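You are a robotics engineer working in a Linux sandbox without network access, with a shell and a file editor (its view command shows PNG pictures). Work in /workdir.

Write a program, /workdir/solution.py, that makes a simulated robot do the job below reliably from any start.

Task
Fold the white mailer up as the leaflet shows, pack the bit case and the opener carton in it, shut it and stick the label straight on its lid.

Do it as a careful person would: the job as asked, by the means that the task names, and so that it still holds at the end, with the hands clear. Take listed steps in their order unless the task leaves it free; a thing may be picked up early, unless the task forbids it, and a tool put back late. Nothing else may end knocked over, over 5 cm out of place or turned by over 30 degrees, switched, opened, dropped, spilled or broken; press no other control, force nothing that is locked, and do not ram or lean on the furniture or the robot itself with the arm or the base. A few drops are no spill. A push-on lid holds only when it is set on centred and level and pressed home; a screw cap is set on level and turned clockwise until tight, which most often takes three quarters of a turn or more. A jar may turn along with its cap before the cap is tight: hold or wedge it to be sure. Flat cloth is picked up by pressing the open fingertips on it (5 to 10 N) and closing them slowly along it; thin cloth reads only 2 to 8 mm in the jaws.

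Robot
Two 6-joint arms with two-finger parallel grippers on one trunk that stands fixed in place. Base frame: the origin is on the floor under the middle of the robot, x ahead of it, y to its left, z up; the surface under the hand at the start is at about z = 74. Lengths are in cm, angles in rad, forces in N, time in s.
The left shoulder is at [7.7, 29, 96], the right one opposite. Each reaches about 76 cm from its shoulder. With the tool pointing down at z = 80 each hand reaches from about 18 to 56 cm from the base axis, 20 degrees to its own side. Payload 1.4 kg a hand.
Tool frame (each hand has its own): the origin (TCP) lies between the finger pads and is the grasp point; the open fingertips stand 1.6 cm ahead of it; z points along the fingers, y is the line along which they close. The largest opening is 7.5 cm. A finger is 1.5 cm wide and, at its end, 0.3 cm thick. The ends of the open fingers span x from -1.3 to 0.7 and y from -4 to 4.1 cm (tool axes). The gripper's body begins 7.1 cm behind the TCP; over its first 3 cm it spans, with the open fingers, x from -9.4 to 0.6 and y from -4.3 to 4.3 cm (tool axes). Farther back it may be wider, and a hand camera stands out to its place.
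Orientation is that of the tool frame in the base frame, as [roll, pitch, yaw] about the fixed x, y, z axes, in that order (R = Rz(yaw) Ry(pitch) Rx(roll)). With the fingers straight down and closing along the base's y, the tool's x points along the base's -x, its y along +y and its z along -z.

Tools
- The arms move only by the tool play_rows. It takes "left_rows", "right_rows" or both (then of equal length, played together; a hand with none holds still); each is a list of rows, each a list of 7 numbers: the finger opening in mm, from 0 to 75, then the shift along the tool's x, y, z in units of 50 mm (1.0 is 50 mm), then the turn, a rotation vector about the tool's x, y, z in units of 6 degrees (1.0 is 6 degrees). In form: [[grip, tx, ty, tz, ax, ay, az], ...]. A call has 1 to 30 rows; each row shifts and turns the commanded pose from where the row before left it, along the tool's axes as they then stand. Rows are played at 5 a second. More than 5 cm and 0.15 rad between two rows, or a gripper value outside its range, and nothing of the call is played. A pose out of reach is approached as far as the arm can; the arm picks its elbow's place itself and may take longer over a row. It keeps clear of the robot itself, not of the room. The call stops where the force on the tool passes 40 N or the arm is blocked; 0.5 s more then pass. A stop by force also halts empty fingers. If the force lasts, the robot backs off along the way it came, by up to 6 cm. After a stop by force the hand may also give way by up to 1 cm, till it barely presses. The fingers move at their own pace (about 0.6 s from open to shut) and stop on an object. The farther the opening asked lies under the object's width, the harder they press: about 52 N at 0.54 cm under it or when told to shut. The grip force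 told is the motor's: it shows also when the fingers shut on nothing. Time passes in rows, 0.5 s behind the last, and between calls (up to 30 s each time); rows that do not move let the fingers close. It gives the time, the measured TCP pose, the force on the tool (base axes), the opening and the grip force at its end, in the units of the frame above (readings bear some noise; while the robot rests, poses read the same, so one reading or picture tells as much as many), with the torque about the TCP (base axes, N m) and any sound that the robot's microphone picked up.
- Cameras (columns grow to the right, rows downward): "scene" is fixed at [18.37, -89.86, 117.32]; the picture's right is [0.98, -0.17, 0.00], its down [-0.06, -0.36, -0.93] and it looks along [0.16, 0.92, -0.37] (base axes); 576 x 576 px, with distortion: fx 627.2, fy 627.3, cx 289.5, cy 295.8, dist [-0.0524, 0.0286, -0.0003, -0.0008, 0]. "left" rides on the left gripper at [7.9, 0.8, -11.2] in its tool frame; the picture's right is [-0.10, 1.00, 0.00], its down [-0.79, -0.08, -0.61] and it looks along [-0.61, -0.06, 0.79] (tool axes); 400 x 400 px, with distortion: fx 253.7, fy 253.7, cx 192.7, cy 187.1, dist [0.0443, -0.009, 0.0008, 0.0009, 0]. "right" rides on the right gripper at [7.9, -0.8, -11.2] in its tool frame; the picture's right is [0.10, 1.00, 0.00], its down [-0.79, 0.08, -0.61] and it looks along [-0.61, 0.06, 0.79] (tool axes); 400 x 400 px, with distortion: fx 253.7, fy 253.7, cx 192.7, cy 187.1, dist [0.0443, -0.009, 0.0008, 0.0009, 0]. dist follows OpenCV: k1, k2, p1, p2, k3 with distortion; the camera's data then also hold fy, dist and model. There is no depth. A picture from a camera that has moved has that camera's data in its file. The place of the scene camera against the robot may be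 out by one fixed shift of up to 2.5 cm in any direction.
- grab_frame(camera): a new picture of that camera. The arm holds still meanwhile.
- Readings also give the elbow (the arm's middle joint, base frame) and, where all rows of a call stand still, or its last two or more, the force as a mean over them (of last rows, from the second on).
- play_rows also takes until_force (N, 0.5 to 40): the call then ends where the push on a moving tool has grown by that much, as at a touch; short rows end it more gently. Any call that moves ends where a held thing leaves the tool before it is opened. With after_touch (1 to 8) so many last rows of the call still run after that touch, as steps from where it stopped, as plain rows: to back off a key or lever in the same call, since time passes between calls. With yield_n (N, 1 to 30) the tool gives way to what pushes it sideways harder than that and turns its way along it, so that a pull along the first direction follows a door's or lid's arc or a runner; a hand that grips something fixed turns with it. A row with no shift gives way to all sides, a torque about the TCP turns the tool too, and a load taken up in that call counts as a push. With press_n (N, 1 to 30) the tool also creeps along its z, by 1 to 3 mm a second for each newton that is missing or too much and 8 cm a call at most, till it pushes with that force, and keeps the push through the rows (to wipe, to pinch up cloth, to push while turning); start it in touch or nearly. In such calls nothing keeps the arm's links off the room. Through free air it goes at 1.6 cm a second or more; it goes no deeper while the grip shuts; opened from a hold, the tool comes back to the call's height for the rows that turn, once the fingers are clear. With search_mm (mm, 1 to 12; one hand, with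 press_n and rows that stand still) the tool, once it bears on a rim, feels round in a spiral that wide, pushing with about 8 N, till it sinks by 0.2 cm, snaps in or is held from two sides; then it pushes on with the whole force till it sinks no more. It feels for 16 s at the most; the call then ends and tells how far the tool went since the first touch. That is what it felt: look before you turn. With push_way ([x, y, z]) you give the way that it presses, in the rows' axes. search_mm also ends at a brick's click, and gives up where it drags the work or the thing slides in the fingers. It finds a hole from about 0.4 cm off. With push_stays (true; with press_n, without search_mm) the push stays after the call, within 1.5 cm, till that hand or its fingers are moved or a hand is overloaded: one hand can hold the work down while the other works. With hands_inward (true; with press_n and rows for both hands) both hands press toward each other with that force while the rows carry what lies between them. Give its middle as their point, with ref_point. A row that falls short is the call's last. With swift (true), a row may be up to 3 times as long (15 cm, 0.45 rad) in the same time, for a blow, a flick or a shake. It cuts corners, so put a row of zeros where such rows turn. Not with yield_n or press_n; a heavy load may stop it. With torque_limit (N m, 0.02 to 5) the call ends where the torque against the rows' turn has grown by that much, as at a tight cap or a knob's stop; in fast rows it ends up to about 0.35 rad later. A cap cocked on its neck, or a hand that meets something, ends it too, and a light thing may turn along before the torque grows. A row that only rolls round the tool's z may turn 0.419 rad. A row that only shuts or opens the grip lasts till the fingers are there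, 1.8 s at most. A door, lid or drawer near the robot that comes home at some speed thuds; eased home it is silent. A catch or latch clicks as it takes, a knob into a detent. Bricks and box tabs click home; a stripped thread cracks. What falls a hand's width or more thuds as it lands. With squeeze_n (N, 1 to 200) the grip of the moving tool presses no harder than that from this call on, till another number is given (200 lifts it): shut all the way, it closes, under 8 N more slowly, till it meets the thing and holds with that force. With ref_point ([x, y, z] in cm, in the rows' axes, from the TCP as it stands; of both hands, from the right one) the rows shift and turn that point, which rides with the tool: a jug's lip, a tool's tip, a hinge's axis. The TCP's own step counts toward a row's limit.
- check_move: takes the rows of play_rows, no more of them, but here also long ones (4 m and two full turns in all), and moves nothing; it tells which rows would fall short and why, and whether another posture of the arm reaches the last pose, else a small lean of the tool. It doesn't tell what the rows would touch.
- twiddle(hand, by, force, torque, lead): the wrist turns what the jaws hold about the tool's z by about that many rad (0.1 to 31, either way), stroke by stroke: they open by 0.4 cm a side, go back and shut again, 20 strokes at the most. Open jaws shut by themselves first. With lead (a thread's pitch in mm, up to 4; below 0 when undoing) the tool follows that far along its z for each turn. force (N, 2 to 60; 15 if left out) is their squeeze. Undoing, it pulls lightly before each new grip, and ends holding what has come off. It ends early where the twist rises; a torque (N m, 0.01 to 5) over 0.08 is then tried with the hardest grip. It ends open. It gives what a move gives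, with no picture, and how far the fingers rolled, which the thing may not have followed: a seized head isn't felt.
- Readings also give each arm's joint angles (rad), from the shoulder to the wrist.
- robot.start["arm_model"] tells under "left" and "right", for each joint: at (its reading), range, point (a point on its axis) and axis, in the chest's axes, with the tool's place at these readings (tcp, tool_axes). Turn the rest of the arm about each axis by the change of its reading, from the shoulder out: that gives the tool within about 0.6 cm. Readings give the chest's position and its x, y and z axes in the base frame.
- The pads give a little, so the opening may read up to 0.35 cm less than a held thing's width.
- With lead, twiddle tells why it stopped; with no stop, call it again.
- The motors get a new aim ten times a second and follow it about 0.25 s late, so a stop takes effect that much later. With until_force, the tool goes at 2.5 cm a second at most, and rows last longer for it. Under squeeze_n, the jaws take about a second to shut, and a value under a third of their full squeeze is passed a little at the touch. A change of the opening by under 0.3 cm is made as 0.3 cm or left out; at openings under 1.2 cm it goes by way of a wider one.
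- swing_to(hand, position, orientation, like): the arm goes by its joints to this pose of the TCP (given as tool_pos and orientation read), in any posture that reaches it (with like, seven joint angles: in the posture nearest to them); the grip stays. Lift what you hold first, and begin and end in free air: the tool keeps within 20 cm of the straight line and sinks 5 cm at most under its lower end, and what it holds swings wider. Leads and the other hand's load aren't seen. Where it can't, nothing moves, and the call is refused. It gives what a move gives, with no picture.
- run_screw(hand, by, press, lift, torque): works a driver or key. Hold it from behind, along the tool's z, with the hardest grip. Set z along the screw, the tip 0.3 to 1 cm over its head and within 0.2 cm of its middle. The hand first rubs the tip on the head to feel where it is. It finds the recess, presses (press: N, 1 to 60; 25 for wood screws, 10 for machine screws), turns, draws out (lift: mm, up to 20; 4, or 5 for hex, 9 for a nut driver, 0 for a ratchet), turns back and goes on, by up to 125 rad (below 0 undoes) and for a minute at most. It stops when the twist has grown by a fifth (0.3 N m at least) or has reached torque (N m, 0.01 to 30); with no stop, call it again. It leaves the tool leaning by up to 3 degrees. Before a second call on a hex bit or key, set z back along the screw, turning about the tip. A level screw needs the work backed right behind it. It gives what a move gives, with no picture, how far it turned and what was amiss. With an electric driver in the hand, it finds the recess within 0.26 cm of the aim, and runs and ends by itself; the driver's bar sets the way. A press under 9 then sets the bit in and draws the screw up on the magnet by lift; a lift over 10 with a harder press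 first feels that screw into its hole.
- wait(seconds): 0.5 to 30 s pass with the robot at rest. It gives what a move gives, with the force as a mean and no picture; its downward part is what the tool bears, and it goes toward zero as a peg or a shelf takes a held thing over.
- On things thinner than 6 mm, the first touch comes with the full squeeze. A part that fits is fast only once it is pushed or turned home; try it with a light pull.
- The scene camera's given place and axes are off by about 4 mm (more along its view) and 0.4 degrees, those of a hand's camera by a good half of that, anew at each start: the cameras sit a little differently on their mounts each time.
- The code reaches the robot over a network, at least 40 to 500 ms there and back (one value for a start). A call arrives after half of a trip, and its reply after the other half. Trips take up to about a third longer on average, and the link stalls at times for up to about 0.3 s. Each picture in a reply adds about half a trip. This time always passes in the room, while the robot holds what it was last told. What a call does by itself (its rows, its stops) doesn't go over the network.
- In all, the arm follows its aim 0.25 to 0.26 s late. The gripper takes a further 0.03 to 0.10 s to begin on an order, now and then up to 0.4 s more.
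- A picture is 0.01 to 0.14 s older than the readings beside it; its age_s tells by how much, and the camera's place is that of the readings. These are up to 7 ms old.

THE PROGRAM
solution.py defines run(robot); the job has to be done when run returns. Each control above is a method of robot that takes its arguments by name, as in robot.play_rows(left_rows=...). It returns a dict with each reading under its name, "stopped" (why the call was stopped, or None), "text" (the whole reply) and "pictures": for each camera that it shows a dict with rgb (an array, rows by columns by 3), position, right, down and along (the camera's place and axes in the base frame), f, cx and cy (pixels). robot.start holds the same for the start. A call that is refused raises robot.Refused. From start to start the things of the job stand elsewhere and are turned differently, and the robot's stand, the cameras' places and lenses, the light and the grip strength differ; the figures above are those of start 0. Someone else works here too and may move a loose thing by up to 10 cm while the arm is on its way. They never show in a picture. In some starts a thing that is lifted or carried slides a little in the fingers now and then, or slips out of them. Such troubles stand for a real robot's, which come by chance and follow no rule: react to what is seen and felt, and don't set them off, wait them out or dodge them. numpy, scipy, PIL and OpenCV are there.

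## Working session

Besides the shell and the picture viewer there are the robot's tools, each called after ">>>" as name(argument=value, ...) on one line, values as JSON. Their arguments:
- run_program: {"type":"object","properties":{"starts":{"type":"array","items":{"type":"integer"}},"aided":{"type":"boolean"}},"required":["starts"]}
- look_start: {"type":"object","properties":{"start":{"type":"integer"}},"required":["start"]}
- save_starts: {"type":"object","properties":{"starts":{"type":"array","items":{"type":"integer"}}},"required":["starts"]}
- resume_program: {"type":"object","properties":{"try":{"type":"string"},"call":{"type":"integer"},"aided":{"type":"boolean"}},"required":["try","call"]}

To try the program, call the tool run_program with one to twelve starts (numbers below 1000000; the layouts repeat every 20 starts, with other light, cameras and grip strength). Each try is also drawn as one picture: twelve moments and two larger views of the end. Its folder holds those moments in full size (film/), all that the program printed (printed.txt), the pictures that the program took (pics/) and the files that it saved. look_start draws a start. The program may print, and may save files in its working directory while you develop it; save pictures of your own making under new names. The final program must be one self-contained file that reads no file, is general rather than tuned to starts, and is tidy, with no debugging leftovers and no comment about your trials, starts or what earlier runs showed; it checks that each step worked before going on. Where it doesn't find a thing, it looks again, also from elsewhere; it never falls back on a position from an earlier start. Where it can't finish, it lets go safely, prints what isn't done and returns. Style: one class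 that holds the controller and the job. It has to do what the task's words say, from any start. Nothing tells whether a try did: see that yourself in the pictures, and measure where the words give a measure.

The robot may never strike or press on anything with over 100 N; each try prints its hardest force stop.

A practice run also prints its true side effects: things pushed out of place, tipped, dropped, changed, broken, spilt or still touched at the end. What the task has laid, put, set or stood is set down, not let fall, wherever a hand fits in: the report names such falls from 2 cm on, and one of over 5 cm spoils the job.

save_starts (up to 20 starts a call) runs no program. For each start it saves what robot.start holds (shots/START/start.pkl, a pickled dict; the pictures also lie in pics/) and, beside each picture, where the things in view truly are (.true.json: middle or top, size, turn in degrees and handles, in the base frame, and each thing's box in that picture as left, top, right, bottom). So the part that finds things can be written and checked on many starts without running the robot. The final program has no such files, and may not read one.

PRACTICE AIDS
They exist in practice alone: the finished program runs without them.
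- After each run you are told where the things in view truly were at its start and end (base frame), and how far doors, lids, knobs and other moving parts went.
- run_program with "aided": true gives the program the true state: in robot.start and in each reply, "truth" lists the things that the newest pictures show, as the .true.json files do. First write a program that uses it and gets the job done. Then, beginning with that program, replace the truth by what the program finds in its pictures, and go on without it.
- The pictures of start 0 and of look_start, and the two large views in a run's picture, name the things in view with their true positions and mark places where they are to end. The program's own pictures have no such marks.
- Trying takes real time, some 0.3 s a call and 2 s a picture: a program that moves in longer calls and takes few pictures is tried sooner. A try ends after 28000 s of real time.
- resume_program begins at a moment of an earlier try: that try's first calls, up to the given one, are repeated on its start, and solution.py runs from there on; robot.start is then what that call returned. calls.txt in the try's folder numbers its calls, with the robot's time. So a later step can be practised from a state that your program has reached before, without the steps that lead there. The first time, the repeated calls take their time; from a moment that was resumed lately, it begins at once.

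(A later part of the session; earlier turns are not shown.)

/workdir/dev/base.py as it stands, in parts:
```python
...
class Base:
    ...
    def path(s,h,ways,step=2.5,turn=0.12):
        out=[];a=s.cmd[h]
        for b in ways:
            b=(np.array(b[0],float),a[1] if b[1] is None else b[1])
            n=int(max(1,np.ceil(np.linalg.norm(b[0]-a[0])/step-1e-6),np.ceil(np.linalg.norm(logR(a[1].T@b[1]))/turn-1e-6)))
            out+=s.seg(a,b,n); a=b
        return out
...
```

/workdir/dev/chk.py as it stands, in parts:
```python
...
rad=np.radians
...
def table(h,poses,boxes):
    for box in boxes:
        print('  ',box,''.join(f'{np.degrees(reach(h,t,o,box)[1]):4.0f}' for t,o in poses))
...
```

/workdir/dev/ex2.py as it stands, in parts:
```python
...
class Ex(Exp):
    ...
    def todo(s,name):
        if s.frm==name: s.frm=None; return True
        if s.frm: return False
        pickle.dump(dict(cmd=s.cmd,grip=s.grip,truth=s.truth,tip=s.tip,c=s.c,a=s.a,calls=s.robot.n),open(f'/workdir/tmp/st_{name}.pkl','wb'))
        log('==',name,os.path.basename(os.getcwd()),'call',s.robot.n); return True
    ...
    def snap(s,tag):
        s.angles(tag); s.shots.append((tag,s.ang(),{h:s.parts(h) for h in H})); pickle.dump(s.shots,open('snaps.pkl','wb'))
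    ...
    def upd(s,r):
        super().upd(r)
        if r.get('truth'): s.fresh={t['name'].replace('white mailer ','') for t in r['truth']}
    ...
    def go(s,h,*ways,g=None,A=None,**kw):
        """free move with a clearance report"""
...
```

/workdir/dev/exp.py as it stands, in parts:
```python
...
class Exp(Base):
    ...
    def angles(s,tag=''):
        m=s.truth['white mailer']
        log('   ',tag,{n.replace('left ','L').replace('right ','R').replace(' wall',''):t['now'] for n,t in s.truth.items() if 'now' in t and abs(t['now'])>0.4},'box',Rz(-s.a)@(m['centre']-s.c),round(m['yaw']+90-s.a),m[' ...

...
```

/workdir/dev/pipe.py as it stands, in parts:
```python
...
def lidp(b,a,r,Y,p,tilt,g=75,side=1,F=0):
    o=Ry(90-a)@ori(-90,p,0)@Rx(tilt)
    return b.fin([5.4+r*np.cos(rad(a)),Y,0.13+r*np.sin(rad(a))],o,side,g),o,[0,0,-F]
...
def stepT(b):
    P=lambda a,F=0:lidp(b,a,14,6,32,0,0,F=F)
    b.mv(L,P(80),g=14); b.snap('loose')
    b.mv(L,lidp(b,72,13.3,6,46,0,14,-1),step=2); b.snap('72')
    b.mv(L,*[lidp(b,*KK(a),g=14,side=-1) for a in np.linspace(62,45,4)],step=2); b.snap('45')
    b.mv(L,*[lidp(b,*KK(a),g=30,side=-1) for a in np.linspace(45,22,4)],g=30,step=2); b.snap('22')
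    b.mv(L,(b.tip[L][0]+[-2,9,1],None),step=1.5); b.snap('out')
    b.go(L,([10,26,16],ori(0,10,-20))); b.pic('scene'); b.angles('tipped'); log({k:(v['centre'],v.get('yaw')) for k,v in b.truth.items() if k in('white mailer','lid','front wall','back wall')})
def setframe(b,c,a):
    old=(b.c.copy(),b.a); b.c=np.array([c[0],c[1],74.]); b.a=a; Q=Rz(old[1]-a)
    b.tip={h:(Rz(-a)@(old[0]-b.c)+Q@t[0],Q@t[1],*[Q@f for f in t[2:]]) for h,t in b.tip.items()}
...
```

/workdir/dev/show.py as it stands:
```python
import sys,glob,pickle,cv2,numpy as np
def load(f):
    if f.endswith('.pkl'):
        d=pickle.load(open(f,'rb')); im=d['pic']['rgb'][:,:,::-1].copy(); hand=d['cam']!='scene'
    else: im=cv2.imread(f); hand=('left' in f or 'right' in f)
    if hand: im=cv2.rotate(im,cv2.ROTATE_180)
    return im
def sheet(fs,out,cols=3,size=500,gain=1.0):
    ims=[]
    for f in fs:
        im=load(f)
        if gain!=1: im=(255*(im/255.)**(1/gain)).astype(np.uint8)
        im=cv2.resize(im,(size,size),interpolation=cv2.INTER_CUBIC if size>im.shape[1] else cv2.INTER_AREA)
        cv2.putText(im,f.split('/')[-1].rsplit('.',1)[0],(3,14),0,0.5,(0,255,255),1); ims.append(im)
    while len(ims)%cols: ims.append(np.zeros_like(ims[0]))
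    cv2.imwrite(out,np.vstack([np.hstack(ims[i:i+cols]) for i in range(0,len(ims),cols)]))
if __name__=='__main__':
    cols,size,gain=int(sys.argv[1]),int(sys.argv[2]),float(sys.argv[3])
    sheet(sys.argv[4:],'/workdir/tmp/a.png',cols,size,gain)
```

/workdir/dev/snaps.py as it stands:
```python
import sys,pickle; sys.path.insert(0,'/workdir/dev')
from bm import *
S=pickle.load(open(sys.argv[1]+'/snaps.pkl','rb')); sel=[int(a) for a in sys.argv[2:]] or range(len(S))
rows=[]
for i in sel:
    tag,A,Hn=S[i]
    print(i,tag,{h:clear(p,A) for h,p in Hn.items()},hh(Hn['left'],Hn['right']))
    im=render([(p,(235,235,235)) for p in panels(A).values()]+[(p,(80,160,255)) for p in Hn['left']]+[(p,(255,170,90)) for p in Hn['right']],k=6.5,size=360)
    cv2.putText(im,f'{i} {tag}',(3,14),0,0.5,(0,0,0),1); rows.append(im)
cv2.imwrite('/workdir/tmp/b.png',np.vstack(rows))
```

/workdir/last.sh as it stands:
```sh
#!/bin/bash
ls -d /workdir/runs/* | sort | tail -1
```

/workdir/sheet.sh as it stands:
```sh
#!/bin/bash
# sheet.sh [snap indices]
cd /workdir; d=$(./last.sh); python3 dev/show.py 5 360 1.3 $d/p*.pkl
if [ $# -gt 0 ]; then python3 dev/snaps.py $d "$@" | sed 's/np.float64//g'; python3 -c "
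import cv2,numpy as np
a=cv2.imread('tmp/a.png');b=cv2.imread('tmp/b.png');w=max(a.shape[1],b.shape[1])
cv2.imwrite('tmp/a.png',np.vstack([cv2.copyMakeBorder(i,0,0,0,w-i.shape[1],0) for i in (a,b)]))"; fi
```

```bash
cd /workdir; cat dev/kin.py; cat dev/hm.py; cat dev/chk.py; cat dev/lay.py | head -40
```

```text
import numpy as np
from scipy.spatial.transform import Rotation as Rot
def rv(v): return Rot.from_rotvec(v).as_matrix()
def logR(R): return Rot.from_matrix(R).as_rotvec()
def Rx(d): return rv([np.radians(d),0,0])
def Ry(d): return rv([0,np.radians(d),0])
def Rz(d): return rv([0,0,np.radians(d)])
DOWN=np.diag([-1.,1,-1])
IDX=[0,1,3,4,5,6]
def axrot(a,t):
    K=np.array([[0,-a[2],a[1]],[a[2],0,-a[0]],[-a[1],a[0],0]])
    return np.eye(3)+np.sin(t)*K+(1-np.cos(t))*K@K
class Arm:
    def __init__(s,m,chest=(0,0,96.)):
        s.at=np.array(m['at'])[IDX]; s.rng=np.array(m['range'])[IDX]
        s.pt=np.array(m['point'])[IDX]+chest; s.ax=np.array(m['axis'])[IDX]
        s.ax/=np.linalg.norm(s.ax,axis=1)[:,None]
        s.tcp=np.array(m['tcp'])+chest
        u,_,v=np.linalg.svd(np.array(m['tool_axes']).T); s.R=u@v
    def fk(s,q,full=False):
        R=np.eye(3); t=np.zeros(3); P=[];A=[]
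        for i in range(6):
            P.append(R@s.pt[i]+t); A.append(R@s.ax[i])
            Q=axrot(s.ax[i],q[i]-s.at[i])
            t=t+R@(s.pt[i]-Q@s.pt[i]); R=R@Q
        p=R@s.tcp+t
        if full: return p,R@s.R,np.array(P),np.array(A)
        return p,R@s.R
    def jac(s,q):
        p,R,P,A=s.fk(q,True)
        return p,R,np.vstack([np.cross(A,p-P).T,A.T])
    def ik(s,p,R,q0=None,it=60):
        q=np.array(s.at if q0 is None else q0,float)
        W=np.array([1,1,1,20,20,20.])
        for i in range(it):
            pp,RR,J=s.jac(q)
            e=np.r_[p-pp,logR(R@RR.T)]*W
            if np.linalg.norm(e)<1e-3: break
            J=J*W[:,None]
            d=np.linalg.solve(J.T@J+0.5*np.eye(6),J.T@e)
            d*=min(1,0.4/np.abs(d).max())
            q=q+d
        return q,np.linalg.norm(e),np.minimum(q-s.rng[:,0],s.rng[:,1]-q)
SG={'left':1,'right':-1}
LIM=np.array([[-2.583,3.019],[-1.536,2.059],[0.035,3.054],[-1.536,1.536],[0.035,3.107],[-2.059,2.059]])
EX,EY,EZ=np.eye(3)
def afk(h,q,full=False):
    s=SG[h]; B=np.array([6,30.*s,96]); R1=axrot(EZ,-s*q[0]); S=B+R1@[2.,0,0]
    R2=R1@axrot(EY,q[1]); E=S+R2@[0,0,26.4]
    R3=R2@axrot(EY,q[2]-np.pi/2); F=E+R3@[24.5,0,6.]
    R4=R3@axrot(EY,q[3]-np.pi/2); W=F+R4@[0,0,-7.4]
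    R5=R4@axrot(EX,s*(q[4]-np.pi/2)); R=R5@axrot(EZ,s*q[5])@DOWN
    p=W+R@[4.405,0,16.63]
    if full: return p,R,np.array([B,S,E,F,W,W]),np.array([-s*EZ,R1[:,1],R1[:,1],R1[:,1],s*R4[:,0],s*R5[:,2]])
    return p,R
def aik(h,p,R):
    s=SG[h]; W=p-R@[4.405,0,16.63]-[6,30.*s,96]; th=np.arctan2(W[1],W[0])
    M=axrot(EZ,-th)@R@DOWN
    psi=np.arctan2(M[0,2],M[2,2]); a5=np.arcsin(np.clip(-M[1,2],-1,1)); a6=np.arctan2(M[1,0],M[1,1])
    r=np.hypot(W[0],W[1])-2+7.4*np.sin(psi); z=W[2]+7.4*np.cos(psi)
    L2=np.hypot(24.5,6); d=np.hypot(r,z); c=(d*d-26.4**2-L2*L2)/(2*26.4*L2)
    b=np.arccos(np.clip(c,-1,1))
    q2=np.arctan2(r,z)-np.arctan2(L2*np.sin(b),26.4+L2*np.cos(b))
    q3=b-np.arctan2(24.5,6)+np.pi/2
    q=np.array([-s*th,q2,q3,psi-q2-q3+np.pi,s*a5+np.pi/2,s*a6])
    m=min(np.minimum(q-LIM[:,0],LIM[:,1]-q).min(),b-0.25 if c<1 else -0.25-(c-1))
    return q,m
import numpy as np,cv2
from vis import *
from scipy.spatial import ConvexHull
def boxp(x,y,z): return np.array([[a,b,c] for a in x for b in y for c in z],float)
def cyl(c,r,ax,l0,l1,n=12):
    a=np.eye(3)[ax];u=np.eye(3)[(ax+1)%3];v=np.eye(3)[(ax+2)%3]
    return np.array([np.array(c)+a*l+r*(u*np.cos(t)+v*np.sin(t)) for l in (l0,l1) for t in np.arange(n)*2*np.pi/n])
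def hand(h,p,R,g=7.5):
    """convex parts in the base frame; p is the TCP"""
    s=SG[h]; parts=[]
    for k in (1,-1):
        y=g/2
        parts.append([(x,k*(y+t),z) for x,z,T in [(0.6,1.6,.3),(-0.6,1.6,.3),(0.6,-0.7,.5),(-2.4,-0.7,.5)] for t in (0,T)])
        parts.append([(x,k*(y+t),z) for x,z,T in [(0.6,-0.7,.5),(-2.4,-0.7,.5),(0.6,-5.5,2),(-4.6,-3.3,.6),(-4.6,-5.5,2)] for t in (0,T)])
        parts.append([(x,k*(y+t),z) for x,z,T in [(-4.6,-3.3,.6),(-9.4,-5.5,.6),(0.6,-5.5,2),(0.6,-7.1,2),(-9.4,-7.1,2)] for t in (0,T)])
    parts.append(boxp((-9.0,0.4),(-4.3,4.3),(-7.1,-9.3)))
    parts.append(cyl((-4.4,0,0),2.9,2,-9.3,-18.6))
    parts.append(boxp((-1.5,7.0),(s*0.8-.4,s*0.8+.4),(-11.0,-12.2)))
    parts.append(boxp((6.9,9.5),(s*0.8-1.1,s*0.8+1.1),(-10.4,-13.0)))
    out=[np.array(a,float)@R.T+p for a in parts]
    q,_=aik(h,p,R); _,_,P,A=afk(h,q,True)
    R4=np.c_[A[4]*s,A[3],np.cross(A[4]*s,A[3])]; W=P[4]
    out.append(cyl((0,0,0),2.9,0,3.3,8.3)@R4.T+W)
    out.append(boxp((-3.5,5),(-2.5,2.5),(1,6))@R4.T+W)
    out.append(cyl((0,0,7.4),3.2,1,-3.5,3.5)@R4.T+W)
    d=P[3]-P[2]; d/=np.linalg.norm(d); F=np.c_[d,A[3],np.cross(d,A[3])]
    out.append(boxp((0,25),(-3,3),(-2.5,3.5))@F.T+P[2])
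    return out
def wire(im,P,parts,col,k=1):
    for a in parts:
        uv=proj(P,a)*k+(k-1)/2
        cv2.polylines(im,[cv2.convexHull(uv.astype(np.int32))],True,col,1)
if __name__=='__main__':
    import pickle
    from base import pose
    ims=[]
    for s in (0,2,13):
        st=pickle.load(open(f'/workdir/shots/{s}/start.pkl','rb')); P=st['pictures']['scene']; k=3
        im=cv2.resize((255*(P['rgb'][:,:,::-1]/255.)**0.6).astype(np.uint8),None,fx=k,fy=k,interpolation=cv2.INTER_CUBIC)
        p,R=pose(st,'right'); wire(im,P,hand('right',p,R),(0,255,0),k)
        c=(proj(P,p+[0,0,12])*k).astype(int); im=cv2.copyMakeBorder(im,500,500,500,500,0)
        ims.append(im[c[1]+50:c[1]+950,c[0]+180:c[0]+820])
    cv2.imwrite('/workdir/tmp/a.png',np.hstack(ims))
from plan import *
rad=np.radians
def reach(h,tip,o,box):
    Q=Rz(box[2]); R_=Q@o; p=np.array([box[0],box[1],74.])+Q@np.array(tip,float)-R_@[0,0,1.6]
    return aik(h,p,R_)
def fin(p,R_,side,g): return np.array(p,float)-R_@[0,side*g/20,0]
def table(h,poses,boxes):
    for box in boxes:
        print('  ',box,''.join(f'{np.degrees(reach(h,t,o,box)[1]):4.0f}' for t,o in poses))
def rep(h,tip,o,g,A,touch=(),oth=None,box=(35,0,0)):
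    a=Hand(h,tip,o,g,box); X=cloud(A,touch); X=X[X[:,2]>0.3]
    d=a.dist(X) if len(X) else (9,''); out=f'reach {np.degrees(a.m):.0f} {a.world()[1]} {a.world()[0]:.1f} box-{d[1]} {d[0]-.13:.1f}'
    if touch: d=a.dist(cloud(A,[n for n in PAN if n not in touch]),(0,1,2,3,4,5)); out+=f' own-{d[1]} {d[0]:.1f}'
    if oth: d=a.dist(np.vstack(Hand(*oth,box).P)); out+=f' hand-{d[1]} {d[0]:.1f}'
    return out
import sys; sys.path.insert(0,'/workdir/dev')
from flat import *
import pickle,json,glob
def truth(s):
    T={}
    for c in ('scene','left','right'):
        d=json.load(open(f'/workdir/shots/{s}/pics/000_{c}.true.json'))
        for t in (d if isinstance(d,list) else d.get('things',d)): T[t['name']]=t
    return T
def rect(t):
    a,b=t['size'][:2]; return np.array([[a,b,0],[a,-b,0],[-a,-b,0],[-a,b,0]])/2@Rz(t['yaw']).T+t['centre']
if __name__=='__main__':
  ims=[]
  for s in range(20):
    T=truth(s); m=T['white mailer']; c=np.array([*m['centre'][:2],74]); a=(m['yaw']+180)%180-90
    im=np.full((260,380,3),255,np.uint8); k=3.2
    px=lambda P:np.c_[190-P[:,1]*k,260-P[:,0]*k].astype(np.int32)
    cv2.polylines(im,[px(np.c_[POLY,np.zeros(len(POLY))]@Rz(a).T+c)],True,(0,0,0))
    txt=[]
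    for n,col in (('bit case',(0,150,0)),('opener carton',(0,100,255)),('label',(255,0,0))):
        if n in T:
            cv2.polylines(im,[px(rect(T[n]))],True,col); txt.append((n[:3],((T[n]['centre']-c)@Rz(a))[:2].round(),round(T[n]['yaw']-a)))
    if 'label' in T:
        l=T['label']; f=dict(size=[12,11.8],yaw=l['yaw'],centre=np.array(l['centre'])+Rz(l['yaw'])@[0,4.3,0]); cv2.polylines(im,[px(rect(f))],True,(80,80,80))
    cv2.line(im,(0,int(260-14*k)),(380,int(260-14*k)),(0,0,255)); cv2.line(im,(0,int(260-38*k)),(380,int(260-38*k)),(200,200,255)); cv2.line(im,(190,0),(190,260),(200,200,255))
    cv2.putText(im,f'{s} x{c[0]:.0f} y{c[1]:.0f} a{a:.0f}',(3,14),0,0.5,(0,0,0),1); cv2.rectangle(im,(0,0),(379,259),(0,0,0)); ims.append(im); print(s,c[:2],a,*txt)
  cv2.imwrite('/workdir/tmp/a.png',np.vstack([np.hstack(ims[i:i+5]) for i in range(0,20,5)]))
```

```bash
cd /workdir; python3 dev/lay.py | cut -c1-150; cat dev/plan.py
```

```text
0 [29.2 -3.4] 9.0 ('bit', array([ 3., 35.]), 47) ('ope', array([14., 29.]), 78) ('lab', array([  1., -41.]), -124)
1 [26.  -4.1] -25.0 ('bit', array([-10.,  38.]), 164) ('ope', array([ 3., 36.]), 111) ('lab', array([ 27., -27.]), -49)
2 [30.3 -7.4] 5.0 ('bit', array([ 6., 37.]), -10) ('ope', array([23., 29.]), 136) ('lab', array([ 11., -37.]), -73)
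3 [36.9 -8. ] -8.0 ('bit', array([-5., 42.]), 3) ('ope', array([ 9., 49.]), 38) ('lab', array([ 16., -23.]), -61)
4 [34.7  0.9] -15.0 ('bit', array([-13.,  44.]), 105) ('ope', array([-1., 48.]), 117) ('lab', array([ 19., -28.]), -46)
5 [28.5 -4.8] 1.0 ('bit', array([ 3., 38.]), 8) ('ope', array([14., 31.]), 64) ('lab', array([ 10., -25.]), -104)
6 [41.3  2.1] -9.0 ('bit', array([-1., 38.]), 19) ('ope', array([13., 44.]), -14) ('lab', array([ 16., -28.]), -77)
7 [ 35.2 -14.4] -4.0 ('bit', array([-1., 38.]), -98) ('ope', array([11., 28.]), 129) ('lab', array([ 13., -31.]), -101)
8 [ 32.5 -19.2] -7.0 ('bit', array([-10.,  44.]), 108) ('ope', array([ 7., 37.]), -167) ('lab', array([  7., -24.]), -90)
9 [ 33.1 -10.9] 18.0 ('bit', array([12., 29.]), 144) ('ope', array([26., 37.]), 65) ('lab', array([ -3., -37.]), -73)
10 [27.8 -0.1] -3.0 ('bit', array([ 6., 37.]), 30) ('ope', array([12., 26.]), -174) ('lab', array([ 11., -41.]), -72)
11 [37.8  2.7] 3.0 ('bit', array([ 1., 32.]), -167) ('ope', array([18., 32.]), -178) ('lab', array([ 11., -34.]), -77)
12 [38.8  7.4] 24.0 ('bit', array([17., 26.]), -129) ('ope', array([29., 25.]), 19) ('lab', array([ -4., -34.]), -133)
13 [ 29.1 -16.5] -1.0 ('bit', array([-1., 35.]), -9) ('ope', array([16., 31.]), 14) ('lab', array([ 13., -35.]), -69)
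14 [27.5 -1. ] -26.0 ('bit', array([-17.,  37.]), 163) ('ope', array([ 2., 33.]), 104) ('lab', array([ 25., -19.]), -74)
15 [42.8 -1. ] 9.0 ('bit', array([ 6., 36.]), -97) ('ope', array([17., 28.]), 112) ('lab', array([ -1., -40.]), -68)
16 [28.6 -7.8] -14.0 ('bit', array([-3., 31.]), 159) ('ope', array([ 7., 43.]), 68) ('lab', array([ 20., -34.]), -64)
17 [31.2 -1.3] -10.0 ('bit', array([-9., 29.]), -7) ('ope', array([ 7., 31.]), -167) ('lab', array([ 19., -31.]), -113)
18 [ 32.4 -14.1] -4.0 ('bit', array([-5., 41.]), -116) ('ope', array([ 8., 42.]), -141) ('lab', array([  7., -28.]), -70)
19 [ 40.9 -11.5] 31.0 ('bit', array([26., 35.]), -17) ('ope', array([28., 24.]), -200) ('lab', array([ -8., -31.]), -96)
from bm import *
from base import ori
import itertools,functools
np.set_printoptions(suppress=True,precision=1,linewidth=200)
def surf(a,d=1.2):
    Hh=ConvexHull(a); out=[]
    for t in Hh.simplices:
        A,B,C=a[t]; n=int(max(np.linalg.norm(B-A),np.linalg.norm(C-A),np.linalg.norm(C-B))/d)+1
        out+=[A+(B-A)*i/n+(C-A)*j/n for i in range(n+1) for j in range(n+1-i)]
    out=np.array(out); _,k=np.unique(np.round(out/d*1.3),axis=0,return_index=True)
    return np.vstack([a,out[k]])
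def eqs(a): return np.unique(ConvexHull(a).equations.round(4),axis=0)
@functools.lru_cache(None)
def local(h,g):
    R=DOWN; p=np.array([30,20.*SG[h],85]); P=hand(h,p,R,g/10); q=aik(h,p,R)[0]; Fr=fr(h,q,p,R)
    L=[(a-Fr[k][1])@Fr[k][0] for a,k in zip(P,KK)]
    return [eqs(a) for a in L],[surf(a) for a in L]
KK=[0]*10+[1,1,1,2]
def fr(h,q,p,R):
    _,_,P,A=afk(h,q,True); s=SG[h]
    d=P[3]-P[2]; d/=np.linalg.norm(d)
    return [(R,p),(np.c_[A[4]*s,A[3],np.cross(A[4]*s,A[3])],P[4]),(np.c_[d,A[3],np.cross(d,A[3])],P[2])]
class Hand:
    def __init__(s,h,tip,o,g,box):
        Q=Rz(box[2]); s.c=np.array([box[0],box[1],74.]); s.Q=Q; R=Q@o; p=s.c+Q@np.array(tip,float)-R@[0,0,1.6]
        s.q,s.m=aik(h,p,R); s.E,s.S=local(h,g); s.F=[(Q.T@a,Q.T@(b-s.c)) for a,b in fr(h,s.q,p,R)]
        s.P=[a@s.F[k][0].T+s.F[k][1] for a,k in zip(s.S,KK)]
    def dist(s,X,skip=()):
        Y=[(X-t)@R for R,t in s.F]
        return min(((Y[k]@e[:,:3].T+e[:,3]).max(1).min(),PN[i]) for i,(e,k) in enumerate(zip(s.E,KK)) if i not in skip)
    def world(s,feeder=None):
        B=np.vstack([s.P[i] for i in range(6,14)]); W=np.vstack(s.P[:13])@s.Q.T+s.c
        out=[(np.maximum(16-0+0*W[:,0],0).max()*0+np.maximum(W[:,0]-16,W[:,2]-86.5).min()+0.8,'plate'),(B[:,2].min(),'table')]
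        A=np.vstack(s.P)
        if feeder is not None: out.append((np.maximum(np.maximum(A[:,1]-feeder[1],feeder[0]-A[:,0]),A[:,2]-7.5).min(),'feeder'))
        return min(out)
def cloud(A,skip=()):
    F=frames(A); return np.vstack([DENSE[n][::2]@F[n][0].T+F[n][1] for n in PAN if n not in skip])
BOXES=[(35,-9,0),(35,4,0)]
def rate(h,cases,o,g=0,boxes=BOXES,feeder=None,cap=9):
    """cases: (tip,A,touched panels,other hand (h,tip,o,g) or None)"""
    out=[]
    for box in boxes:
        for tip,A,touch,oth in cases:
            a=Hand(h,tip,o,g,box); out.append((a.m*10,'reach'))
            if a.m<0: return out[-1]
            out.append(a.world(feeder))
            if out[-1][0]<cap-9: return out[-1]
            key=(tuple(A.items()),touch)
            if key not in CL: CL[key]=(cloud(A,touch),cloud(A,[n for n in PAN if n not in touch]) if touch else None)
            X,T=CL[key]; d=a.dist(X[X[:,2]>0.3]) if (X[:,2]>0.3).any() else (9,''); out.append((d[0]-0.13,'box-'+d[1]))
            if T is not None: d=a.dist(T,(0,1,3,4)); out.append((d[0]+0.5,'own-'+d[1]))
            if oth:
                k=(oth[0],tuple(oth[1]),oth[2].tobytes(),oth[3],box)
                if k not in CL: CL[k]=np.vstack(Hand(*oth,box).P)
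                d=a.dist(CL[k]); out.append((d[0]-1,'hand-'+d[1]))
    return min(out)
CL={}
def search(h,cases,Y=range(-150,151,30),P=range(-30,46,15),Rr=range(-60,61,15),n=6,**kw):
    res=[]
    for y,p,r in itertools.product(Y,P,Rr):
        res.append((*rate(h,cases,ori(y,p,r),**kw),(y,p,r)))
    res.sort(key=lambda t:-t[0])
    print('  '.join(f'{t[2]} {t[0]:.1f} {t[1]};' for t in res[:n])); return res
def draw(items,f='/workdir/tmp/a.png',box=(35,-3,0)):
    rows=[]
    for A,hs in items:
        ob=[(p,(235,235,235)) for p in panels(A).values()]
        for h,tip,o,g in hs:
            Q=Rz(box[2]); c=np.array([box[0],box[1],74.]); R=Q@o
            ob+=[((a-c)@Q,(80,160,255) if h=='left' else (255,170,90)) for a in hand(h,c+Q@np.array(tip,float)-R@[0,0,1.6],R,g/10)]
        rows.append(render(ob,k=6,size=340))
    cv2.imwrite(f,np.vstack(rows))
L,R='left','right'
```

View /workdir/tmp/a.png

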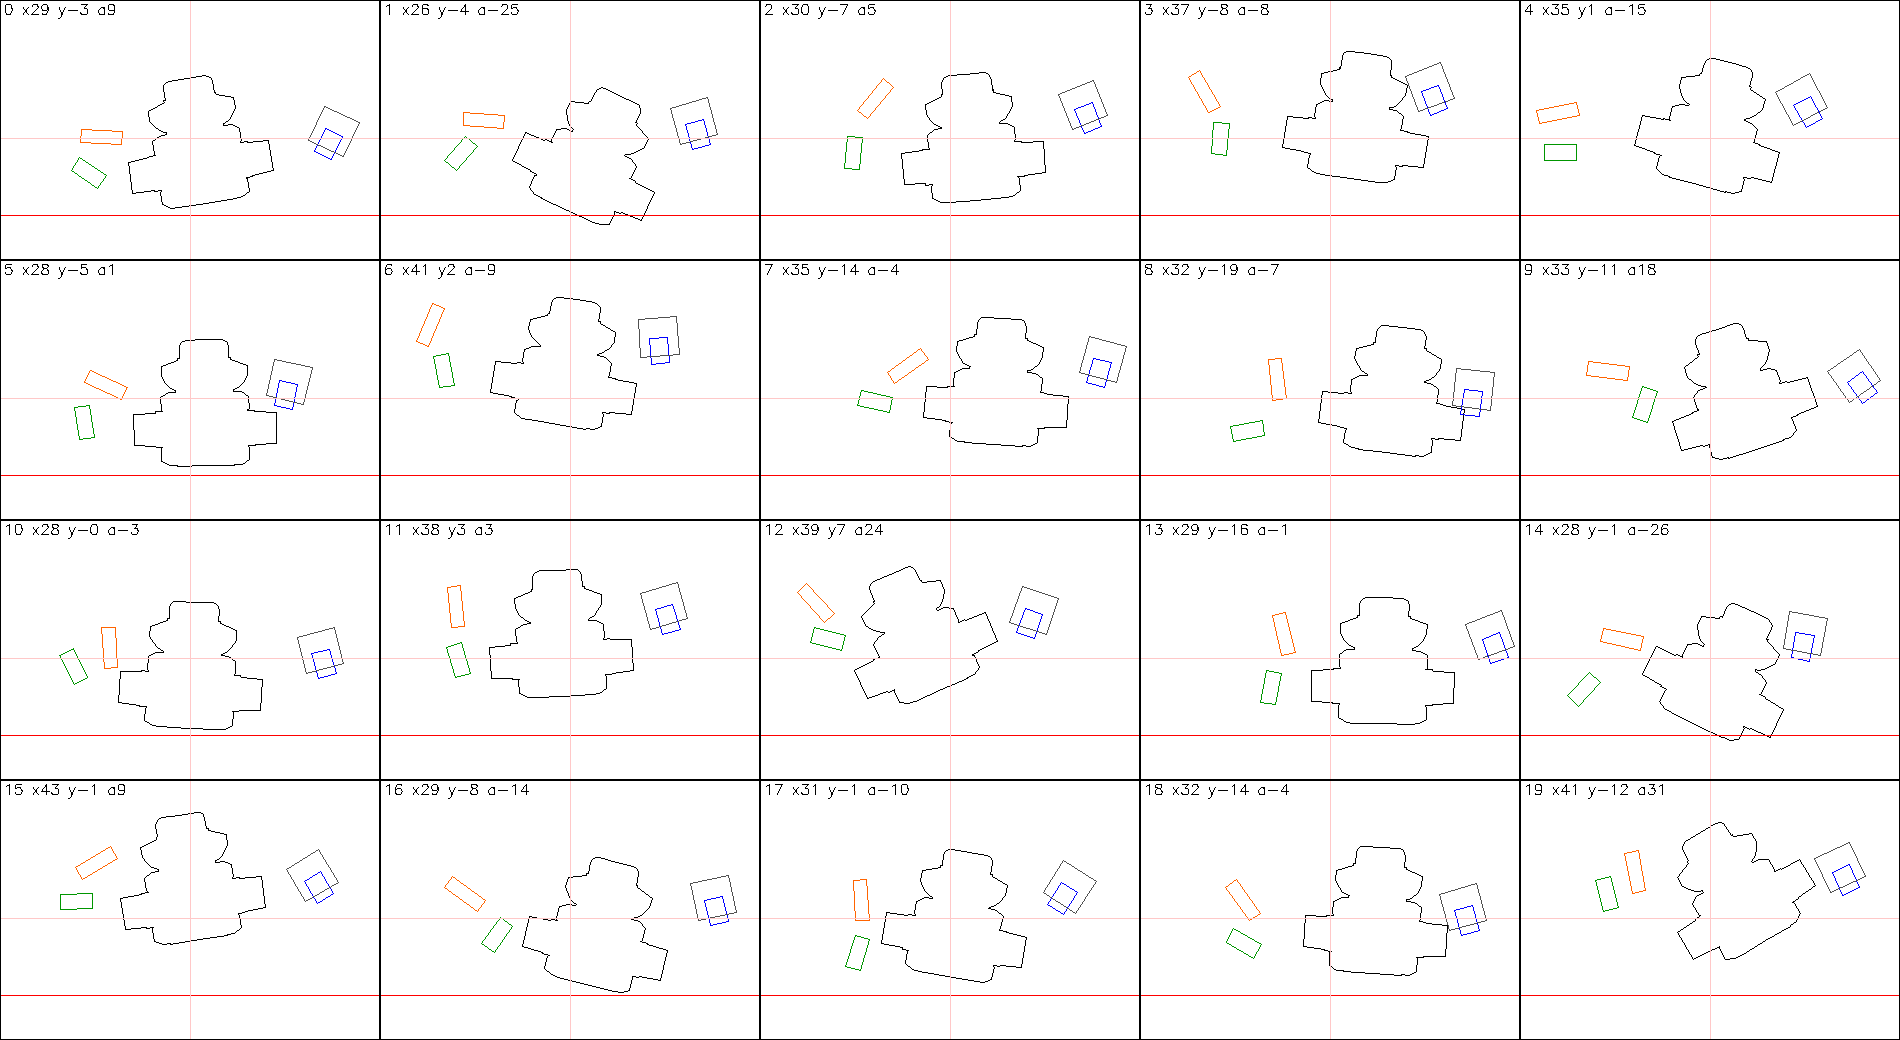

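```bash
cd /workdir/dev; cat > /workdir/tmp/r1.py <<'E'
import sys; sys.path.insert(0,'/workdir/dev')
from chk import *
def lid(a,r,Y,p): return np.array([5.4+r*np.cos(rad(a)),Y,0.13+r*np.sin(rad(a))]),Ry(90-a)@ori(-90,p,0)
A=(30,40,50,60,70,80,90,110,130,140,150,158)
print('L lid pinch a=',A)
for p,r in ((32,14),(45,13),(55,12.5),(62,12)):
    print('p',p); table(L,[lid(a,r,6,p) for a in A],[(27,-5,0),(30,-5,0),(33,0,0),(35,2,0),(35,-5,0),(37,2,0)])
def W(t,th,p=35,r=3.2,Y=4.5):
    a=rad(th); return np.array([5.4-10.8*np.cos(rad(t)),-Y,0.13+10.8*np.sin(rad(t))])+r*np.array([-np.cos(a),0,np.sin(a)]),Ry(th-90)@ori(90,p,0)
T=(20,30,40,50,60,70)
print('R front pinch t=',T)
for p in (35,50,60):
    print('p',p); table(R,[W(t,t,p) for t in T]+[W(0,x,p) for x in (60,90,110,130)],[(30,-5,0),(33,0,0),(35,2,0),(35,-5,0),(37,2,0)])
E
python3 /workdir/tmp/r1.py
```

```text
L lid pinch a= (30, 40, 50, 60, 70, 80, 90, 110, 130, 140, 150, 158)
p 32
   (27, -5, 0)  -66 -45 -24   6  25  41  55  40  23  18  16  16
   (30, -5, 0)  -81 -60 -37 -15  19  36  51  44  24  18  15   7
   (33, 0, 0)  -90 -68 -44 -21  11  30  47  42  17   8   5 -17
   (35, 2, 0)  -98 -76 -52 -28   4  26  44  43  16   6   1 -28
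   (35, -5, 0) -109 -86 -61 -37  -2  27  45  52  29  21  17  -1
   (37, 2, 0) -110 -87 -62 -37  -6  22  41  47  19   9   2 -27
p 45
   (27, -5, 0)  -45 -25   6  27  40  46  53  29  11   6  -5 -24
   (30, -5, 0)  -60 -39 -18  18  38  45  52  33  14   8  -7 -27
   (33, 0, 0)  -70 -49 -28   3  26  43  48  33   9   1 -26 -49
   (35, 2, 0)  -80 -58 -36 -11  19  38  46  35  10   0 -31 -55
   (35, -5, 0)  -87 -64 -41 -18  25  44  50  43  20  13  -5 -25
   (37, 2, 0)  -91 -69 -46 -23  13  34  46  40  13   4 -24 -49
p 55
   (27, -5, 0)  -28   2  24  28  32  38  44  21   5  -4 -32 -47
   (30, -5, 0)  -43 -22  15  28  32  37  42  27   8  -1 -29 -45
   (33, 0, 0)  -56 -36 -16  18  31  34  38  28   6  -6 -45 -62
   (35, 2, 0)  -65 -45 -24   7  29  33  36  32   7  -2 -44 -63
   (35, -5, 0)  -69 -47 -25  19  31  36  40  37  16   7 -20 -38
   (37, 2, 0)  -76 -56 -34  -4  24  33  36  36  12   4 -34 -55
p 62
   (27, -5, 0)   -7  16  19  23  27  32  38  17   2 -23 -47 -58
   (30, -5, 0)  -28   9  19  22  26  31  36  23   7 -16 -41 -53
   (33, 0, 0)  -44 -25   6  22  24  27  30  26   5 -17 -50 -64
   (35, 2, 0)  -54 -35 -16  17  24  26  29  30   8 -10 -45 -62
   (35, -5, 0)  -54 -33  -0  22  26  29  34  34  15  -3 -28 -42
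   (37, 2, 0)  -65 -45 -25  10  24  26  28  34  12  -3 -35 -53
R front pinch t= (20, 30, 40, 50, 60, 70)
p 35
   (30, -5, 0)  -43 -12  -3   6  18  31   1  25  45  36
   (33, 0, 0)  -24   6   9  17  29  41  14  37  49  34
   (35, 2, 0)  -17  11  15  23  35  48  20  44  49  30
   (35, -5, 0)  -49 -14   1  12  25  40   8  35  48  25
   (37, 2, 0)  -17  11  17  26  38  52  23  48  49  25
p 50
   (30, -5, 0)  -85 -80 -13  -3  10  23  -7  16  35  29
   (33, 0, 0)  -54 -30   1   8  19  32   6  27  37  28
   (35, 2, 0)  -42 -18   7  15  25  38  12  33  37  28
   (35, -5, 0)  -74 -50  -4   6  19  33   2  28  35  30
   (37, 2, 0)  -39 -14  10  18  29  42  16  38  37  28
p 60
   (30, -5, 0) -157 -94 -55  -6   6  19 -31  13  26  22
   (33, 0, 0)  -66 -47 -10   5  15  27  -5  22  28  21
   (35, 2, 0)  -53 -32  -1  11  21  33   5  28  29  21
   (35, -5, 0)  -77 -57  -8   4  17  30   3  25  26  22
   (37, 2, 0)  -48 -26   4  15  25  38  10  33  29  21
```

```bash
cd /workdir; cat >> dev/pipe.py <<'E'
def backp(a,N=0,r=5.2,Y=-2.5,off=0.5):
    return [5.4+r*np.cos(rad(a))+off*np.sin(rad(a)),Y,0.13+r*np.sin(rad(a))-off*np.cos(rad(a))],ori(90,22,12),N*np.array([-0.25,0,-0.97])
def stepE2(b,top=157,N=28):
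    P=lambda a,F=0:lidp(b,a,14,6,32,0,0,F=F)
    b.mv(L,P(92,0)); setframe(b,(36,-1),0); b.mv(L,P(92,0),P(92,9),step=1.5); b.snap('carried')
    b.mv(L,*[P(a,9) for a in np.linspace(98,139,9)],step=1.5); b.snap('139')
    o=backp(0)[1]
    b.go(R,([3,-14,14],o),backp(138,off=4)[:2],g=0)
    b.mv(R,backp(138),backp(142,12),step=1); b.snap('touch')
    b.mv(L,P(142),g=70); b.snap('open')
    b.mv(R,backp(149,20),backp(top,N),step=0.5); b.snap('press'); b.pic('scene')
    b.upd(b.robot.wait(seconds=6)); b.angles('held')
    b.mv(R,backp(149,14),backp(141,8),step=0.5); b.snap('back')
    b.mv(L,P(139),g=0); b.mv(L,P(139,8)); b.snap('pinch')
    b.mv(R,backp(138,off=4),([3,-14,14],o),([-4,-26,16],ori(30,15,0)),free=True)
    b.mv(L,*[P(a,5) for a in np.linspace(134,94,8)],step=2); b.snap('94')
    b.mv(L,P(94),g=50); b.snap('free'); b.mv(L,P(92),g=0)
E
cat > solution.py <<'E'
import sys; sys.path.insert(0,'/workdir/dev')
from pipe import *
def run(robot):
    b=Ex(robot,11,'E'); b.quiet=('Lwing',); b.lenient=True
    b.todo('E'); stepE2(b)
    b.todo('T2'); stepT(b)
    b.todo('D2')
E
```

```text
(no output)
```

>>> resume_program(try="041_start11", call=18, aided=true)

```text
start 11: the program ran to its end; ended at 93 s after 23 calls; force stops 0; side effects: none; picture: runs/057_start11/film.png
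truly, at the start (base frame, cm): white mailer middle [37.8, 2.7, 74.1], turned -87.0 degrees; bit case middle [37.4, 34.9, 74.9], turned -164.0 degrees; white mailer inside top [38.2, 2.7, 74.3], turned -87.0 degrees; opener carton middle [54.1, 35.6, 74.9], turned -175.0 degrees; label middle [50.2, -30.5, 81.5], turned -74.0 degrees; white mailer left inner wall middle [36.9, 22.1, 74.1], turned to 0.0 degrees (shut 90.0, open 0.0); white mailer left wall top middle [37.0, 18.6, 74.1], turned to 0.0 degrees (shut 90.0, open 0.0); white mailer left outer wall middle [37.2, 15.1, 74.1], turned to -0.0 degrees (shut 90.0, open 0.0); white mailer left front ear middle [28.8, 13.6, 74.1], turned to -0.0 degrees (shut 90.0, open 0.0); white mailer left back ear middle [45.6, 14.4, 74.1], turned to 0.0 degrees (shut 90.0, open 0.0); white mailer left lid wing middle [54.2, 14.0, 74.1], turned to 0.0 degrees (shut 90.0, open 0.0); white mailer front wall middle [29.3, 2.3, 74.1], turned to 0.0 degrees (shut 90.0, open 0.0); white mailer back wall middle [46.3, 3.1, 74.1], turned to -0.0 degrees (shut 90.0, open 0.0); label feeder middle [54.3, -29.3, 77.7], turned -74.0 degrees; white mailer right inner wall middle [38.7, -16.7, 74.1], turned to 0.0 degrees (shut 90.0, open 0.0); white mailer lid middle [54.7, 3.5, 74.1], turned to -0.0 degrees (shut 90.0, open 0.0)
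truly, at the end (base frame, cm): white mailer middle [44.6, 0.9, 80.9], turned -80.0 degrees; bit case middle [37.4, 34.9, 74.9], turned -164.0 degrees; white mailer inside top [44.8, 1.0, 80.5], turned -80.0 degrees; opener carton middle [54.1, 35.6, 74.9], turned -175.0 degrees; label middle [50.2, -30.5, 81.5], turned -74.0 degrees; white mailer left inner wall middle [40.7, 19.9, 80.4], turned to -1.1 degrees (shut 90.0, open 0.0); white mailer left wall top middle [41.5, 16.6, 80.5], turned to -1.4 degrees (shut 90.0, open 0.0); white mailer left front ear middle [40.2, 11.9, 88.7], turned to 0.7 degrees (shut 90.0, open 0.0); white mailer left outer wall middle [42.2, 13.2, 80.6], turned to -1.5 degrees (shut 90.0, open 0.0); white mailer left back ear middle [47.0, 12.7, 74.9], turned to -14.9 degrees (shut 90.0, open 0.0); white mailer right front ear middle [44.3, -10.5, 89.2], turned to 0.2 degrees (shut 90.0, open 0.0); white mailer right inner wall middle [48.1, -18.1, 81.3], turned to 0.0 degrees (shut 90.0, open 0.0); white mailer left lid wing middle [55.6, 13.5, 75.8], turned to 11.2 degrees (shut 90.0, open 0.0); white mailer right wall top middle [47.5, -14.8, 81.2], turned to 0.0 degrees (shut 90.0, open 0.0); white mailer right outer wall middle [46.9, -11.4, 81.1], turned to 0.1 degrees (shut 90.0, open 0.0); white mailer front wall middle [42.2, 0.7, 89.1], turned to 0.8 degrees (shut 90.0, open 0.0)
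truly, parts that move: white mailer left inner wall turns from 90 (shut) to 0 (open) degrees: 0 at the start, -1.1 to 0 on the way, -1.1 at the end; white mailer left wall top turns from 90 (shut) to 0 (open) degrees: 0 at the start, -1.4 to 0 on the way, -1.4 at the end; white mailer left outer wall turns from 90 (shut) to 0 (open) degrees: -0 at the start, -3.9 to 0.8 on the way, -1.5 at the end; white mailer left front ear turns from 90 (shut) to 0 (open) degrees: -0 at the start, -0 to 0.7 on the way, 0.7 at the end; white mailer left back ear turns from 90 (shut) to 0 (open) degrees: 0 at the start, -74.3 to 0 on the way, -14.9 at the end; white mailer left lid wing turns from 90 (shut) to 0 (open) degrees: 0 at the start, 0 to 38.9 on the way, 11.2 at the end; white mailer front wall turns from 90 (shut) to 0 (open) degrees: 0 at the start, 0 to 0.9 on the way, 0.8 at the end; white mailer back wall turns from 90 (shut) to 0 (open) degrees: -0 at the start, -0 to 161.4 on the way, 73.2 at the end
```

```bash
cd /workdir; cat $(./last.sh)/log.txt | cut -c1-190; ./sheet.sh
```

```text
[46.3] left tip [ 5.1   5.9  14.02] err [ 0.18 -0.1  -0.11] [-0. -1. -0.] F [ 5. -2.  1.] 0.21
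[48.0] left tip [ 4.83  6.02 13.84] err [-0.08  0.02 -0.28] [0. 0. 0.] F [ 4. -2.  9.] 0.21
    carried back=81 lid=11 | box [-1.3  0.1  0.1] 0 0
[50.6] left tip [-4.92  5.65  9.49] err [ 0.24 -0.35  0.18] [ 0. -1. -0.] F [-2.  1.  8.] 0.23
    139 back=131 lid=10 | box [-0.1 -0.6  0.1] 0 0
[54.7] right tip [ 4.06 -2.81  6.74] err [-0.15 -0.31  0.15] [-1.  0.  0.] F [-5. -4.  1.] 0.0
[56.9] right tip [ 1.47 -2.83  3.35] err [-0.14 -0.33 -0.37] [-0.  0. -0.] F [ 5.  1. 12.] 0.0
    touch back=139 Lbear=-4 Rbear=-4 | box [ 0.  -0.6  0.1] -1 0
[58.0] left tip [-5.8   5.76  8.56] err [-0.17 -0.24 -0.19] [ 0.  1. -0.] F [-1.  1.  2.] 6.99
    open back=140 lid=8 Lbear=-8 Rbear=-8 | box [-0.1 -0.6  0.1] -1 0
[59.5] right tip [ 0.43 -3.16  2.06] err [-0.38 -0.66 -0.56] [-1.  1. -0.] F [ 9. -2. 32.] 0.0
    press back=146 lid=7 Lbear=-18 Rbear=-18 | box [-0.1 -0.6  0.1] -1 0
    held back=161 lid=-13 tuck=-2 Lbear=-74 Rbear=-74 | box [-0.1 -0.6  0.1] -1 0
[68.3] right tip [ 1.21 -2.92  3.07] err [-0.47 -0.42 -0.73] [-1.  1. -0.] F [ 4.  3. -1.] 0.0
    back back=146 Lbear=-39 Rbear=-39 | box [-0.2 -0.6  0.1] -1 0
[69.8] left tip [-5.42  5.96  8.93] err [-0.26 -0.04 -0.38] [ 0.  1. -0.] F [-4.  1.  0.] 0.21
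[70.9] left tip [-5.47  5.94  8.66] err [-0.31 -0.06 -0.66] [ 1.  1. -1.] F [-2. -1.  6.] 0.21
    pinch back=146 lid=-7 Lbear=-38 Rbear=-38 | box [ 0.  -0.6  0.1] -1 0
[75.5] right tip [ -4.16 -25.96  15.92] err [-0.16  0.04 -0.08] [ 0.  0. -0.] F [4. 1. 1.] 0.0
[78.0] left tip [ 4.42  5.82 13.87] err [-0.01 -0.18 -0.22] [ 0. -0.  0.] F [-4.  1.  8.] 0.21
    94 back=98 lid=-3 Lbear=-38 Rbear=-38? | box [ 0.5 -0.7  0.3] 0 1
[79.5] left tip [ 4.29  5.86 13.95] err [-0.14 -0.14 -0.14] [ 0. -0.  0.] F [-0. -0.  0.] 5.01
    free back=96 lid=-2 Lbear=-38 Rbear=-38? | box [ 0.5 -0.7  0.1] 0 0
[80.4] left tip [ 4.85  6.09 13.95] err [-0.06  0.09 -0.17] [ 0. -0.  1.] F [-3.  1. -0.] 0.23
== T2 057_start11 call 34
[81.5] left tip [ 7.73  6.02 13.86] err [-0.1   0.02 -0.06] [ 0. -0.  0.] F [-6.  2. -1.] 1.43
    loose back=84 lid=-2 Lbear=-38 Rbear=-38? | box [ 0.1 -0.5  0.1] 0 0
[83.1] left tip [ 9.93  5.97 12.17] err [-0.24 -0.03 -0.39] [0. 0. 0.] F [ 7. -1. -0.] 1.43
    72 back=78 lid=-2 Lbear=-31 Rbear=-38? | box [0.9 0.  0.3] -2 1
[85.5] left tip [14.19  7.04  7.52] err [-0.06 -0.08 -0.48] [ 0.  0. -0.] F [ 3.  1. -1.] 1.43
    45 back=77 lid=-2 Lbear=-26 Rbear=-38? | box [2.4 0.1 3.9] -3 28
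[87.6] left tip [16.48  8.89  3.47] err [-0.06 -0.05  0.4 ] [-1.  0. -0.] F [2. 1. 5.] 3.01
    22 back=63 lid=-2 Lbear=-14 Louter=-4 Rbear=-38? | box [ 5.6 -1.   4.4] 8 35
[89.7] left tip [14.62 17.93  3.62] err [ 0.08 -0.02 -0.46] [0. 1. 0.] F [-2. -2.  0.] 3.01
    out back=73 lid=-2 Lbear=-15 Louter=-2 Rbear=-38? | box [8.6 1.9 6.9] 11 74
[92.4] left tip [ 9.87 25.73 15.73] err [-0.13 -0.27 -0.27] [-0. -0. -0.] F [-5. -1.  0.] 3.01
    tipped back=73? lid=-2? Lbear=-15 Louter=-2 Rbear=-38? | box [8.6 1.9 6.9] 10 74
{'white mailer': ([44.6, 0.9, 80.9], -80.0), 'front wall': ([42.2, 0.7, 89.1], None), 'back wall': ([49.2, 1.7, 75.7], None), 'lid': ([57.5, 3.2, 75.4], None)}
== D2 057_start11 call 41
```

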